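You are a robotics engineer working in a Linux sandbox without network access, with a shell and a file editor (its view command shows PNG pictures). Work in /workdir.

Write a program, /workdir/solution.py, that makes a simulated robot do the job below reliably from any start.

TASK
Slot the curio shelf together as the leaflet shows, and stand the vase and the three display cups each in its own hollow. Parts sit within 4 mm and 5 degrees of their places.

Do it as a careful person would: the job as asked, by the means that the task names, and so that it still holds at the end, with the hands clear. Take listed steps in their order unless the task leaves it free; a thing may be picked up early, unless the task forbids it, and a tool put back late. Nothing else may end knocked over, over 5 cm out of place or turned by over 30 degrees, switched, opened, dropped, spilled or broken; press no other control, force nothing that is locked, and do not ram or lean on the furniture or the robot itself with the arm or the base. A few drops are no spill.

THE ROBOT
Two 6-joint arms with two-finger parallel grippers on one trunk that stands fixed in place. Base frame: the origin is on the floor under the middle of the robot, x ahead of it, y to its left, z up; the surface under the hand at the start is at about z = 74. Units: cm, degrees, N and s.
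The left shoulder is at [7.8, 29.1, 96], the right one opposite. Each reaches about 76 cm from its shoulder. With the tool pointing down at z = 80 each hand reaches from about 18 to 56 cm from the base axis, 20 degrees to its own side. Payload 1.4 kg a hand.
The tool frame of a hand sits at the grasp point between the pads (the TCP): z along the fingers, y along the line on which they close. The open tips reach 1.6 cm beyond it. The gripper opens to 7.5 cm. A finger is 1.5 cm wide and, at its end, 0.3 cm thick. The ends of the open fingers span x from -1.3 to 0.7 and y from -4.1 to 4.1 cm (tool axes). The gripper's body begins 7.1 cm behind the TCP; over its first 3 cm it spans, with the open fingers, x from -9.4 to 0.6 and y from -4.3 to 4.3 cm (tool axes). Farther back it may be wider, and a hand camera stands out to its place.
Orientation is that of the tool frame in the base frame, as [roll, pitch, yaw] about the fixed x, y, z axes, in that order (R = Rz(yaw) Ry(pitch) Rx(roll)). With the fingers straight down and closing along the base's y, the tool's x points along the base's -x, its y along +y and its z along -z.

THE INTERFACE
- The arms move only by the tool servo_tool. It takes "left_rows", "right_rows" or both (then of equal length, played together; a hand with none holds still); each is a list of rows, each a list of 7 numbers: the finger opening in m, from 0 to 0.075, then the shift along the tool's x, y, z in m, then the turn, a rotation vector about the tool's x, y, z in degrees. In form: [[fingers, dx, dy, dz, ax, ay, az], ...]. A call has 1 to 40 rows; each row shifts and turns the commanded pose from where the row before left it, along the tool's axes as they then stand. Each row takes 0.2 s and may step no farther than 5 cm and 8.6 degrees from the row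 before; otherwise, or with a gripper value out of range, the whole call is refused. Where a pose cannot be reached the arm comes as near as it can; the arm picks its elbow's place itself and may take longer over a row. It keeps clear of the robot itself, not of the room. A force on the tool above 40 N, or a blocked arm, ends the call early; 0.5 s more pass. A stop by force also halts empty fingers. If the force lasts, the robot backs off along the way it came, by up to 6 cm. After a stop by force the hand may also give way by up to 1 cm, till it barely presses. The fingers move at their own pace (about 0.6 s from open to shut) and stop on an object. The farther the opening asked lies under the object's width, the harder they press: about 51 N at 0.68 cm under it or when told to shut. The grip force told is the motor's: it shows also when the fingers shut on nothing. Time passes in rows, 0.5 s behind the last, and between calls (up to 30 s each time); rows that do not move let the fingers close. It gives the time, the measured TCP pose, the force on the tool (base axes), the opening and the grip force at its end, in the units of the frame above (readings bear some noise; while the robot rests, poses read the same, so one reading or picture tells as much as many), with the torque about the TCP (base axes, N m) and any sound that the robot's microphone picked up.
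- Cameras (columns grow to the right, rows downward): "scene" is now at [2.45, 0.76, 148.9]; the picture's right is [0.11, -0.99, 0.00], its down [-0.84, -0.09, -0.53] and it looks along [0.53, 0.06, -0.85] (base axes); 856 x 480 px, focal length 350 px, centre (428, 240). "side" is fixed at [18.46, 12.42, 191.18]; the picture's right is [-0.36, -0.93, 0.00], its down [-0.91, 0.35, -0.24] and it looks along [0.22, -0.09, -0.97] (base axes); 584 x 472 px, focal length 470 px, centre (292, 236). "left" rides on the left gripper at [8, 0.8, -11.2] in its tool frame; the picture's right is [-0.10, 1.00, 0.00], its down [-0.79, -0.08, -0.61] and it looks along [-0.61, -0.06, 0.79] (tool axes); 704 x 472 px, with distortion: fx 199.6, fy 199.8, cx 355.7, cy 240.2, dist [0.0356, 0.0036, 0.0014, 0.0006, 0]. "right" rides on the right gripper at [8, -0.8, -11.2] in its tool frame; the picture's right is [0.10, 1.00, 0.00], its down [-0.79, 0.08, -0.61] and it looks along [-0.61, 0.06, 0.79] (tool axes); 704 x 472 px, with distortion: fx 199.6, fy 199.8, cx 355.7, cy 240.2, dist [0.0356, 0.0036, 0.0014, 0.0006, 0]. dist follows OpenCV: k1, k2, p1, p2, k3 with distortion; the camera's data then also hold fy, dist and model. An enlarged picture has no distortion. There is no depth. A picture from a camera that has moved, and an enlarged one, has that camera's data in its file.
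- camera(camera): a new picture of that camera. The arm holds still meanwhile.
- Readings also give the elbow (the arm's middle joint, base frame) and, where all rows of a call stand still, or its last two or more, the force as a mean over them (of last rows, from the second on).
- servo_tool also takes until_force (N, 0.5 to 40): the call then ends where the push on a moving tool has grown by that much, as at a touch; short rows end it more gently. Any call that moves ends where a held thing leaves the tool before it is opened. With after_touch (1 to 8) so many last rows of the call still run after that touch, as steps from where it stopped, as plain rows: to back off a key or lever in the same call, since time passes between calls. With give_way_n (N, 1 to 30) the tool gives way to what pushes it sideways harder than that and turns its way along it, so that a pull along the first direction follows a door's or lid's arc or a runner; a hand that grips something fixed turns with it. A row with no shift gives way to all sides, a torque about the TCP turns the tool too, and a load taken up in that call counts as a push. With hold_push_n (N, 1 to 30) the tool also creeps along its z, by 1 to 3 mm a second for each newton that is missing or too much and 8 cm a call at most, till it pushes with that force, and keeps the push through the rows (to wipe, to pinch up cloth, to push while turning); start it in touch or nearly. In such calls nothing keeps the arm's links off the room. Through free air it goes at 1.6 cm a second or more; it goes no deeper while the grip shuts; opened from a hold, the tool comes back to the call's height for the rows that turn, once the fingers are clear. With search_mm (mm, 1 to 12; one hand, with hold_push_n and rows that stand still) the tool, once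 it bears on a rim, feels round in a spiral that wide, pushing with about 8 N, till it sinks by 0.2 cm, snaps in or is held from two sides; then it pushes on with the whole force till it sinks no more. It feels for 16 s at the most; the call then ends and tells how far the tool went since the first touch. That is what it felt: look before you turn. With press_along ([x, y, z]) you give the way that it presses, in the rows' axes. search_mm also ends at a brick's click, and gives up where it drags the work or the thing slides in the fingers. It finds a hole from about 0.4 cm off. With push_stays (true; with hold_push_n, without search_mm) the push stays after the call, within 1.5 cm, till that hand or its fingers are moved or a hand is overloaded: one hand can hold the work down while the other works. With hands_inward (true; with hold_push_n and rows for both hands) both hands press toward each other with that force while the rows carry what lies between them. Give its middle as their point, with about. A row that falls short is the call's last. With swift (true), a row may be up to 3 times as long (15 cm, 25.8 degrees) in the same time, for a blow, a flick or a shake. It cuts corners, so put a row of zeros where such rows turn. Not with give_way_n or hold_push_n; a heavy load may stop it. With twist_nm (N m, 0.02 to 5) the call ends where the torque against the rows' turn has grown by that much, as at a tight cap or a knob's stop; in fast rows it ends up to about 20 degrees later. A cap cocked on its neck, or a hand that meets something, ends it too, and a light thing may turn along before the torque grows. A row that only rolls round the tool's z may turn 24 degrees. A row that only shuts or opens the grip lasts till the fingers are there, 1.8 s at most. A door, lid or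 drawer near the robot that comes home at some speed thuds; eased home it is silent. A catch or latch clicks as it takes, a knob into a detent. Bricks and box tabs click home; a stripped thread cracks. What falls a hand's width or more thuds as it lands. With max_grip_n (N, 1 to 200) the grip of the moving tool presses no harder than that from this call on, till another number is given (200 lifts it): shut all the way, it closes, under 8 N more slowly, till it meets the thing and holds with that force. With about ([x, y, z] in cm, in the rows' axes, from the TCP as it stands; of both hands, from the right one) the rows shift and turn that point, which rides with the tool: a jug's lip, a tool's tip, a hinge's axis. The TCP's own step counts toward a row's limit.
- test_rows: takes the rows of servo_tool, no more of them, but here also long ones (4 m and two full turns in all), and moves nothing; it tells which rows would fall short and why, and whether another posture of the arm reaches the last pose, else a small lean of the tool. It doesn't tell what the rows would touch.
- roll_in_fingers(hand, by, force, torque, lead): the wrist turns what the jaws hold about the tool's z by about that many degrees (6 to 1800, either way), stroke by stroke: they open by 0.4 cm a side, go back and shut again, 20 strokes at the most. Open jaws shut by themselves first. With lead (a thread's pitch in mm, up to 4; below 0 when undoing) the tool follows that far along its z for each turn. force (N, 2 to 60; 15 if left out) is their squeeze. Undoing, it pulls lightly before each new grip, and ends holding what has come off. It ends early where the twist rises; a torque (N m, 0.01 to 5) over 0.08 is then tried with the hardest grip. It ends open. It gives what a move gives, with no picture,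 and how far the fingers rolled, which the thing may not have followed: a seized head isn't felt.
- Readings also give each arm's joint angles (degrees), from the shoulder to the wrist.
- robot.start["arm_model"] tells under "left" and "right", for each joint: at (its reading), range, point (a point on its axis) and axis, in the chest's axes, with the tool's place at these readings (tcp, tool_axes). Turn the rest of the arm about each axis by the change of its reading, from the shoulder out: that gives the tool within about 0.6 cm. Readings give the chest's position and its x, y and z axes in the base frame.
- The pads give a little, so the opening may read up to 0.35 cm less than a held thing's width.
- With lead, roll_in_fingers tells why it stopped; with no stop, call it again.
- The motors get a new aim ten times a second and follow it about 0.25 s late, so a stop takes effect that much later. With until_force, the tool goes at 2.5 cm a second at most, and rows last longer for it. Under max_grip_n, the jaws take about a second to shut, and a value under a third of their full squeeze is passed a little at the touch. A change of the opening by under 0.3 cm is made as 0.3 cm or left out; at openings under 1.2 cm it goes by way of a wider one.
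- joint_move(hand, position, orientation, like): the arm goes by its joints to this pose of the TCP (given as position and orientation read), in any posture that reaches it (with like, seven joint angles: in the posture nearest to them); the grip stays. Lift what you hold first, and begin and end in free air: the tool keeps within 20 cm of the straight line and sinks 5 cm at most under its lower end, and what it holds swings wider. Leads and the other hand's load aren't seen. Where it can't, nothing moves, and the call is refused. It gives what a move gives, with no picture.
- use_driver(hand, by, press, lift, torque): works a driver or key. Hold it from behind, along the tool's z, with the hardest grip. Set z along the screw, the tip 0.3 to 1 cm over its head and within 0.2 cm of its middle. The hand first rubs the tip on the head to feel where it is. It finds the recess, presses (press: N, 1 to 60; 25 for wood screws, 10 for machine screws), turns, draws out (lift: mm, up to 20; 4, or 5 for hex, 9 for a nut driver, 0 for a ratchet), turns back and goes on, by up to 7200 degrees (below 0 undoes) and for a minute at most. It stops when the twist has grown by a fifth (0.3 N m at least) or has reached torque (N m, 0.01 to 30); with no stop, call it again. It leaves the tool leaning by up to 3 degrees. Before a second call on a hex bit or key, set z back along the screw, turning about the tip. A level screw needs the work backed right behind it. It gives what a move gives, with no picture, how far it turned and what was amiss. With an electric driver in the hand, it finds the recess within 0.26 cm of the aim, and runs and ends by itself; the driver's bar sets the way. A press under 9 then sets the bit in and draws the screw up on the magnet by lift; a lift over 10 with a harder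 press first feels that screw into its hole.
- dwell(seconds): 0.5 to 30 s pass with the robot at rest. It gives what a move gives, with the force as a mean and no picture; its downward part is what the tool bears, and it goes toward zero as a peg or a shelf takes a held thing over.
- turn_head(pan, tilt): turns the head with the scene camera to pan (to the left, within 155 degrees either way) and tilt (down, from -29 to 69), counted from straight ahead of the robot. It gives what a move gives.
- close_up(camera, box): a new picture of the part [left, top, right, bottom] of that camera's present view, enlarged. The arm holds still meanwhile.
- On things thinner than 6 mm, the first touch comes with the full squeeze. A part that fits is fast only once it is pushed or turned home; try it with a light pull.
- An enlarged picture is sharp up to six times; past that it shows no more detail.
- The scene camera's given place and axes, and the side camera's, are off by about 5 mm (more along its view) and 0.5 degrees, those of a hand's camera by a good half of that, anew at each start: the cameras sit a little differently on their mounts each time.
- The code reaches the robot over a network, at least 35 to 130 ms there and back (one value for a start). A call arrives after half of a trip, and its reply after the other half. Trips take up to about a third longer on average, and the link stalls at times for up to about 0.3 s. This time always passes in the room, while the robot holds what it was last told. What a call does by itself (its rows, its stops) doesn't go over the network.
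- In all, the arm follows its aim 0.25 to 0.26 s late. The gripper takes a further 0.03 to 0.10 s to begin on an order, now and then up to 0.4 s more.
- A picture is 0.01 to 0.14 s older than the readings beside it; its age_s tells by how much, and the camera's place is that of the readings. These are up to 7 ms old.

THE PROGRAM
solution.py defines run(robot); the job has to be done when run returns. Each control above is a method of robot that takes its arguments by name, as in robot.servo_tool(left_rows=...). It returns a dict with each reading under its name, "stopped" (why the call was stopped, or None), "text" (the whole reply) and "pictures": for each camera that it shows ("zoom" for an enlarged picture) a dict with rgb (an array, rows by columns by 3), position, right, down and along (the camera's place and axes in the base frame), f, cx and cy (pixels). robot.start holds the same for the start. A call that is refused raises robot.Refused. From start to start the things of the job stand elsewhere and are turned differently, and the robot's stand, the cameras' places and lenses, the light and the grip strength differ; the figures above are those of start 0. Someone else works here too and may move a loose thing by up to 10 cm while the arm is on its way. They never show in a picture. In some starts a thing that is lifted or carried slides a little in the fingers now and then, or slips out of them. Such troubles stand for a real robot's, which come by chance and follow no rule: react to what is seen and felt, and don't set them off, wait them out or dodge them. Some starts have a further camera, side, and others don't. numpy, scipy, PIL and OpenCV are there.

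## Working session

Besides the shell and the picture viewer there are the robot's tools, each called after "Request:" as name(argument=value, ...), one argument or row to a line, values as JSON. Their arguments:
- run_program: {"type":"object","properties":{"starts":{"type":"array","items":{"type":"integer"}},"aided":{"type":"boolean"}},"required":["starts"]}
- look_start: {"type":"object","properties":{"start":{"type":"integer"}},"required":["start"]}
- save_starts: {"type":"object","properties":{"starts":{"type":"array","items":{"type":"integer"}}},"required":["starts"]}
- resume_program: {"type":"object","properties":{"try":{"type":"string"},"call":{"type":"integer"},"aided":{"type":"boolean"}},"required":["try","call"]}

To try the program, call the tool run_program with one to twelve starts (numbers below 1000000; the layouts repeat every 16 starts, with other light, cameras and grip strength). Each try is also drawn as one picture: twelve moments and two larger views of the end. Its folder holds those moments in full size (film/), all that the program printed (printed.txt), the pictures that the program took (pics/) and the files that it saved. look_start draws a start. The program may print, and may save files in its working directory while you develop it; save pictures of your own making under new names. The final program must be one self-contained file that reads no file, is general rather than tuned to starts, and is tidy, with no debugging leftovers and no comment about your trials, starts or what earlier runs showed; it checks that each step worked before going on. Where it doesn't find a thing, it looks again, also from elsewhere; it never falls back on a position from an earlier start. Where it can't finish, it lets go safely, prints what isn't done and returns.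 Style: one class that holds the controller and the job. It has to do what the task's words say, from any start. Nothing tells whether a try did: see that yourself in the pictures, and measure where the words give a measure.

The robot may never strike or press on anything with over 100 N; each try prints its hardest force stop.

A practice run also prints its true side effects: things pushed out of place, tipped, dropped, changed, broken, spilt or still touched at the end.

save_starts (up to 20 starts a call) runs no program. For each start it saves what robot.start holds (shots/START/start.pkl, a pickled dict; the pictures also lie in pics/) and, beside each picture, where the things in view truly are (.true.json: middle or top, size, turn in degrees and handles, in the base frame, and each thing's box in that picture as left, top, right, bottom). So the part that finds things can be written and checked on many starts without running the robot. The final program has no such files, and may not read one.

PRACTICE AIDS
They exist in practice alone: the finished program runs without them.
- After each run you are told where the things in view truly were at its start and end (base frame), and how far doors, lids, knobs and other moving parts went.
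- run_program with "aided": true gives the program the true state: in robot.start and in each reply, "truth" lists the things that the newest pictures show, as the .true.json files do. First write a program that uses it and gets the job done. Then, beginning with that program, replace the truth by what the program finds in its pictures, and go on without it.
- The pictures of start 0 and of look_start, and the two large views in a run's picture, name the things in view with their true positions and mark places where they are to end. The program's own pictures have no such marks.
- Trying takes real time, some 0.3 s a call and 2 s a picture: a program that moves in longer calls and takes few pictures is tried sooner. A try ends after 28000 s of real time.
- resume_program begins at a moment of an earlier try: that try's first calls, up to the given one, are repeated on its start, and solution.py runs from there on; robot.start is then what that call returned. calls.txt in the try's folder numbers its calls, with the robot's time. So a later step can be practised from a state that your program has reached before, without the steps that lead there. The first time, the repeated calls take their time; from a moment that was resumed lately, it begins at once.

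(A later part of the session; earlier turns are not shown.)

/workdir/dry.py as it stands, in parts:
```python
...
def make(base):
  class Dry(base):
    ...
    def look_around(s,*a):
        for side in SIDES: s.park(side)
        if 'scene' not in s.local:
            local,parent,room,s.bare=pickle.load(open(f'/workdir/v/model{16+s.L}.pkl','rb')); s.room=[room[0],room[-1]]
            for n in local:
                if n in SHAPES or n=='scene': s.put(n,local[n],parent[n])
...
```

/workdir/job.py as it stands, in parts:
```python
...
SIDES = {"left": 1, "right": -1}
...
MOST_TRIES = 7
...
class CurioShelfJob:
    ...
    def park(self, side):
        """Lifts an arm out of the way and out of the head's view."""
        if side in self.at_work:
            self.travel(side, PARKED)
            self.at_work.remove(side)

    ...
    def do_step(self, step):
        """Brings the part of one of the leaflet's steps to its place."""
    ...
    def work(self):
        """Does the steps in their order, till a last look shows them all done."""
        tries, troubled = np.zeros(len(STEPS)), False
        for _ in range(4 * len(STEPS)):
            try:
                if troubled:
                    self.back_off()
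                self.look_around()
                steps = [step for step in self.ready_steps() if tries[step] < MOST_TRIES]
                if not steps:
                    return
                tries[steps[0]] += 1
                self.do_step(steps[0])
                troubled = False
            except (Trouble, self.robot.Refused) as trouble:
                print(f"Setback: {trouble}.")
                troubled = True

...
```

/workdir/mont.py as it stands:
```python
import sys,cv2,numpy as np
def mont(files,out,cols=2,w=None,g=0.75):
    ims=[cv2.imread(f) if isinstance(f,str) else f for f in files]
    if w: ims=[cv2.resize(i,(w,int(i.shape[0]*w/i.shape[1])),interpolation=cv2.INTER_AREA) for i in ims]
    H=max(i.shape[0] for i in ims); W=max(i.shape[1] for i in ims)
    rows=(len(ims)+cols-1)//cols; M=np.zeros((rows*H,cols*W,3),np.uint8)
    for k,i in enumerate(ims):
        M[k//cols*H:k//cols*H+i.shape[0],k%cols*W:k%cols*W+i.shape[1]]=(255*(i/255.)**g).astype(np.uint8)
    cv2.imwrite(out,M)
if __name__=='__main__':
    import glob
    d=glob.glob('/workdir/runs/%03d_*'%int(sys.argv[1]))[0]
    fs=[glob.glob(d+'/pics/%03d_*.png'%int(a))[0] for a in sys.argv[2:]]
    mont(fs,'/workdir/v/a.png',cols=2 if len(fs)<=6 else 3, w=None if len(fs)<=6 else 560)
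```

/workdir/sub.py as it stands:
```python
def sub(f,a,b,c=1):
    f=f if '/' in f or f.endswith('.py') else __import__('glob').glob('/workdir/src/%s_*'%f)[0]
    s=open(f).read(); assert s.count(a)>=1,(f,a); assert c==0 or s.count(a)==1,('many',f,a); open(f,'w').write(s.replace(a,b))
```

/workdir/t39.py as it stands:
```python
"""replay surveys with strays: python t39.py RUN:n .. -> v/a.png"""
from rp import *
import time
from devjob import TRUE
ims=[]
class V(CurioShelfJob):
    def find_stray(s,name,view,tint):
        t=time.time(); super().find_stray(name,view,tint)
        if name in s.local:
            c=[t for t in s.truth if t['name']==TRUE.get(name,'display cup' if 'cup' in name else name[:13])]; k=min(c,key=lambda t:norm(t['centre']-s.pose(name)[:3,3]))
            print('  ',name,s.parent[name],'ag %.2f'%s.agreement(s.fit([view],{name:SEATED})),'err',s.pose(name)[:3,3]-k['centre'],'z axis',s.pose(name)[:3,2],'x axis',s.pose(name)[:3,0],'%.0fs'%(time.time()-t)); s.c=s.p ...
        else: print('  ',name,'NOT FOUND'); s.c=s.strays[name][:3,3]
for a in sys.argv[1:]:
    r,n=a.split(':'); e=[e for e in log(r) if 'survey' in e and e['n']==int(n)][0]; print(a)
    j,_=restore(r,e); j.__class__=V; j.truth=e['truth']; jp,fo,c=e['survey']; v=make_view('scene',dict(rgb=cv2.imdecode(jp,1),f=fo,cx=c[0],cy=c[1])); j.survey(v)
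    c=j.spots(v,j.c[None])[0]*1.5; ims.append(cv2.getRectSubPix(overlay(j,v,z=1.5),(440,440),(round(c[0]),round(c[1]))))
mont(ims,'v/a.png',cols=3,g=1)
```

```bash
cd /workdir && rm -rf src_v7 && cp -r src src_v7 && for f in src/*.py; do awk -v f=$f 'length>100{print f":"NR}' $f; done | tr '\n' ' '; ls runs/030_start97/pics | head -8; python - <<'E'
import glob,cv2,numpy as np
from mont import mont
ims=[]
for d in sorted(glob.glob('runs/030_start*'))[:6]:
    fs=sorted(glob.glob(d+'/pics/*_zoom.png'),key=lambda f:int(f.split('/')[-1].split('_')[0]))
    ims.append(cv2.imread(fs[0])[:330,200:856])
mont(ims,'v/a.png',cols=2,g=1)
E
```

```text
src/b_shapes.py:79 src/b_shapes.py:109 src/b_shapes.py:146 src/b_shapes.py:185 src/b_shapes.py:232 src/b_shapes.py:272 src/b_shapes.py:344 src/b_shapes.py:349 src/b_shapes.py:350 src/b_shapes.py:360 src/c_vision.py:37 src/c_vision.py:102 src/c_vision.py:110 src/e_world.py:40 src/e_world.py:112 src/e_world.py:136 src/e_world.py:140 src/e_world.py:158 src/e_world.py:201 src/e_world.py:322 src/e_world.py:366 src/e_world.py:401 src/e_world.py:412 src/e_world.py:467 src/e_world.py:474 src/e_world.py:475 src/e_world.py:481 src/e_world.py:492 src/e_world.py:494 src/e_world.py:507 src/f_arms.py:16 src/f_arms.py:20 src/f_arms.py:75 src/f_arms.py:82 src/f_arms.py:130 src/f_arms.py:135 src/f_arms.py:149 src/f_arms.py:180 src/g_plan.py:26 src/g_plan.py:30 src/g_plan.py:39 src/g_plan.py:44 src/g_plan.py:51 src/g_plan.py:63 src/g_plan.py:68 src/g_plan.py:72 src/g_plan.py:91 src/g_plan.py:94 src/g_plan.py:95 src/g_plan.py:108 src/g_plan.py:137 src/g_plan.py:138 src/g_plan.py:154 src/g_plan.py:172 src/g_plan.py:182 src/g_plan.py:196 src/g_plan.py:199 src/h_job.py:62 src/h_job.py:65 src/h_job.py:83 src/h_job.py:115 src/h_job.py:136 src/h_job.py:186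 src/h_job.py:187 src/h_job.py:191 src/h_job.py:207 src/h_job.py:260 src/h_job.py:266 src/h_job.py:278 src/h_job.py:313 src/h_job.py:316 src/h_job.py:324 000_left.json
000_left.png
000_right.json
000_right.png
000_scene.json
000_scene.png
000_side.json
000_side.png
```

View /workdir/v/a.png

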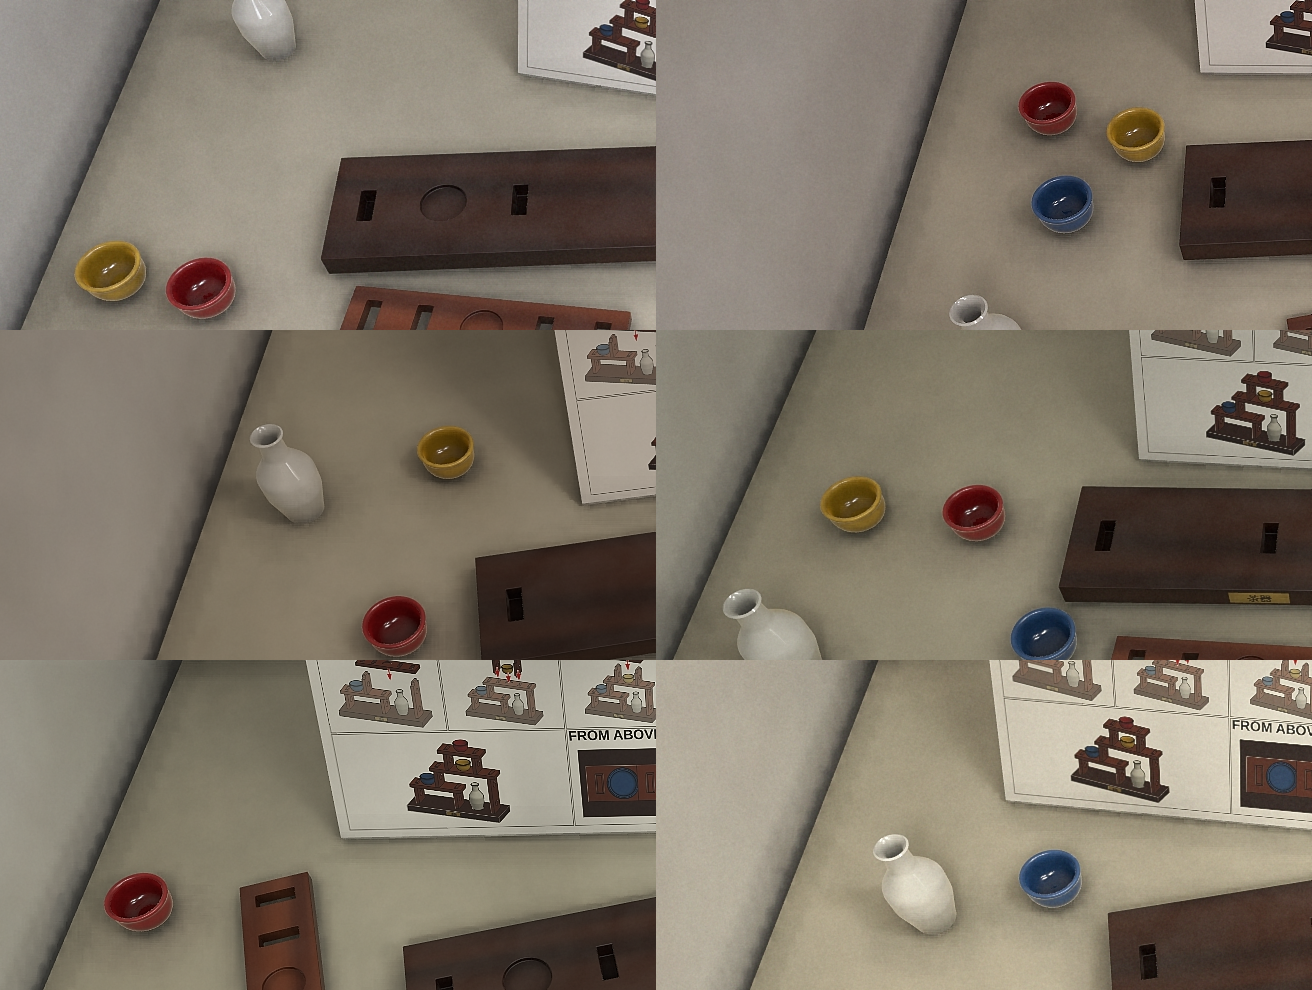

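```bash
cd /workdir && python - <<'E'
from sub import sub
sub('dry.py','''        for side in SIDES: s.park(side)
''','''        for side in list(s.at_work): s.park(side)
''')
sub('h','''                self.do_step(steps[0])
                troubled = False
''','''                self.do_step(steps[0])
                tries, troubled = np.minimum(tries, MOST_TRIES - 1), False
''')
E
(OMP_NUM_THREADS=1 timeout 280 python dry.py -v 1 4 9 11 12 14 | sed 's/cpu [0-9]*s//' > base_dry.txt; timeout 100 python seq.py 022_start52 > base_seq.txt 2>&1; timeout 100 python t39.py 030_start100:105 026_start98:126 026_start98:250 | sed 's/ [0-9]*s$//' > base_t39.txt); cat base_dry.txt | cut -c1-420; cat base_t39.txt; cat t37.py | head -30
```

```text
1 built 13 calls 238  {'gap': ((0.3), 150, 3, 'yellow cup', '12/16', [57.5, 3.3, 91.5], ['lower', 'line_up', 'move']), 'cargo': ((1.4), 110, 'short upright 1', '27/40', ['lower', 'line_up', 'move'])}
   TL:u4/1.2 w82/17 TR:u2/1.2 w52/24 TR:tall/1.2 w54/24 TL:medium/5.8 TR:medium/1.2 w53/17 TL:blue w78/17 TL:vase w69/24 TR:u1/1.2 TL:u1/1.2 w82/17 TL:long/5.8 TR:long/1.2 w45/24 TL:yellow w99/17 TR:u3/1.2 TL:u3/1.2 w82/17 TR:u5/1.2 TL:u5/1.2 w84/17 TL:short/5.8 TR:short/1.2 w28/24 TL:red w99/17 
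4 built 13 calls 226  {'gap': ((0.1), 206, 5, 'short board', '12/16', [56.6, 25.9, 97.5], ['lower', 'line_up', 'move']), 'cargo': ((1.4), 112, 'short upright 3', '0/16', ['lower', 'line_up', 'move'])}
   TL:u5/1.2 w56/34 TL:u4/1.2 w59/24 TR:tall/1.2 TL:tall/1.2 w68/24 TL:medium/5.8 TR:medium/1.2 w55/17 TL:blue w87/17 TL:vase w55/24 TL:u3/1.2 w74/17 TL:long/5.8 TR:long/1.2 w48/24 TL:yellow w69/17 TL:u2/1.2 w74/17 TR:u1/1.2 TL:u1/1.2 w61/24 TR:short/5.8 TL:short/1.2 w26/34 TL:red w69/24 
9 built 13 calls 233  {'gap': ((0.1), 223, 38, 'red cup', '12/16', [56.6, 30.9, 75.6], ['take', 'approach', 'glide']), 'cargo': ((1.5), 116, 'short upright 3', '27/40', ['lower', 'line_up', 'move'])}
   TR:u5/1.2 TL:u5/1.2 w72/17 TR:u4/1.2 w63/24 TR:tall/1.2 w71/24 TL:medium/5.8 TR:medium/1.2 w50/34 TL:blue w87/17 TL:vase w64/24 TR:u3/1.2 TL:u3/1.2 w74/24 TL:long/5.8 TR:long/1.2 w35/24 TL:yellow w90/17 TR:u2/1.2 w63/24 TR:u1/1.2 TL:u1/1.2 w63/24 TL:short/5.8 TR:short/1.2 w35/17 TL:red w75/17 
11 built 13 calls 217  {'gap': ((0.1), 54, 2, 'long board', '12/16', [40.5, 14.4, 74.2], ['lower', 'line_up', 'move']), 'cargo': ((1.6), 54, 'long board', '1/16', ['lower', 'line_up', 'move'])}
   TL:u1/1.2 w76/17 TR:u3/1.2 w60/24 TR:tall/1.2 w69/24 TL:long/1.35 aside(None) TL:medium/5.8 w107/24 TL:blue w70/17 TL:vase w66/17 TL:u2/1.2 w76/17 TL:long/5.8 TR:long/1.2 w50/24 TL:yellow w100/17 TR:u5/1.2 w35/34 TR:u4/1.2 w60/24 TL:short/5.8 TR:short/1.2 w33/17 TL:red w90/17 
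12 built 13 calls 225  {'gap': ((0.0), 53, 1, 'medium board', '12/16', [35.3, 22.7, 74.2], ['lower', 'line_up', 'move']), 'cargo': ((1.7), 106, 'short upright 3', '0/16', ['lower', 'line_up', 'move'])}
   TR:u4/1.2 w75/17 TR:u1/1.2 w76/17 TR:tall/1.2 w- TL:medium/5.8 aside(None) TL:medium/5.8 w87/24 TL:blue w85/17 TL:vase w51/24 TR:u3/1.2 w76/17 TL:long/5.8 TR:long/1.2 w61/17 TL:yellow w85/17 TR:u2/1.2 w79/17 TL:u5/5.8 w116/17 DRAWr TL:short/5.8 TR:short/1.2 w36/17 TL:red w102/17 
14 built 13 calls 213  {'gap': ((-0.0), 53, 2, 'medium board', '12/16', [33.0, 9.9, 74.1], ['lower', 'line_up', 'move']), 'cargo': ((1.7), 108, 'short upright 3', '0/16', ['lower', 'line_up', 'move'])}
   TR:u5/1.2 w84/17 TR:u4/1.2 w86/17 TR:tall/1.2 w- TL:medium/5.8 aside(None) TL:medium/5.8 w92/24 TL:blue w95/17 TL:vase w48/24 TR:u3/1.2 w73/17 TL:long/5.8 w102/17 TL:yellow w87/17 TR:u2/1.2 w73/24 TL:u1/1.2 w64/24 TL:short/5.8 TR:short/1.2 w33/17 TL:red w77/17 
030_start100:105
   tall upright None ag 0.71 err [0.21 0.49 0.24] z axis [-0.8  -0.58  0.17] x axis [0.2  0.02 0.98]
026_start98:126
   tall upright NOT FOUND
   tall upright NOT FOUND
026_start98:250
   vase None ag 0.88 err [ 0.57 -0.39 -0.02] z axis [-0.79 -0.62  0.  ] x axis [-0. -0. -1.]
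"""replay first surveys of runs with several seeds: python t37.py [-v] [-nSEEDS] RUN.."""
from rp import *
import time
from devjob import TRUE
V='-v' in sys.argv; NSEED=int(([a[2:] for a in sys.argv if a.startswith('-n')]+[1])[0])
class J(CurioShelfJob):
    def find(s,name,view,tint,least):
        a=s.search(view,name,s.colour_candidates(name,view,tint),SHIFTED); s.first.setdefault(name,a)
        if a<least and name in s.local: s.forget(name)
    def best_fit(s,views,priors,name,starts):
        if V and name in BOARDS+['plinth']:
            b=dict(s.local); out=[]
            for st in starts:
                s.local={**b,name:st}; r=s.fit(views,priors); out.append('%s %.0f: %.2f'%(s.local[name][:2,3].round(1),heading(s.local[name]),s.agreement(r,[name])))
            s.local=b; print('  ',name,'; '.join(out))
        return super().best_fit(views,priors,name,starts)
for d in [d for a in sys.argv[1:] if a[0]!='-' for d in sorted(glob.glob('/workdir/runs/%s*'%a))]:
    r=d.split('/')[-1]; e=[e for e in log(r) if 'survey' in e][0]; out=[]
    for seed in range(NSEED):
        j,_=restore(r,e); j.__class__=J; jp,fo,c=e['survey']; v=make_view('scene',dict(rgb=cv2.imdecode(jp,1),f=fo,cx=c[0],cy=c[1])); j.first={}; j.rng=np.random.default_rng(seed); t=time.time(); j.survey(v); t=time.time()-t
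        E={}
        for n in j.parts():
            c=[t for t in e['truth'] if t['name']==TRUE.get(n,'display cup' if 'cup' in n else n[:13])]
            if c and n!='leaflet': k=min(c,key=lambda t:norm(t['centre']-j.pose(n)[:3,3])); E[n]=(j.pose(n)[:3,3]-k['centre'],(heading(j.pose(n))-k.get('yaw',0)+180)%360-180)
        m=np.median([x[0] for x in E.values()],0); res=j.fit([v],{'scene':spread(0,0)},(2,))
        bad=[(n,(x[0]-m).round(1).tolist(),round(x[1])) for n,x in E.items() if norm(x[0]-m)>.7 or (n in ONE_WAY and abs(x[1])>3)]
        miss=[n for n in SHAPES if n not in j.local]
        if bad or miss or V: out.append('seed %d missing %s bad %s'%(seed,miss,bad))
    print(r[-9:],'%.0fs'%t,'ag',' '.join('%.0f'%(100*a) for a in j.first.values()),*out,flush=True)
```

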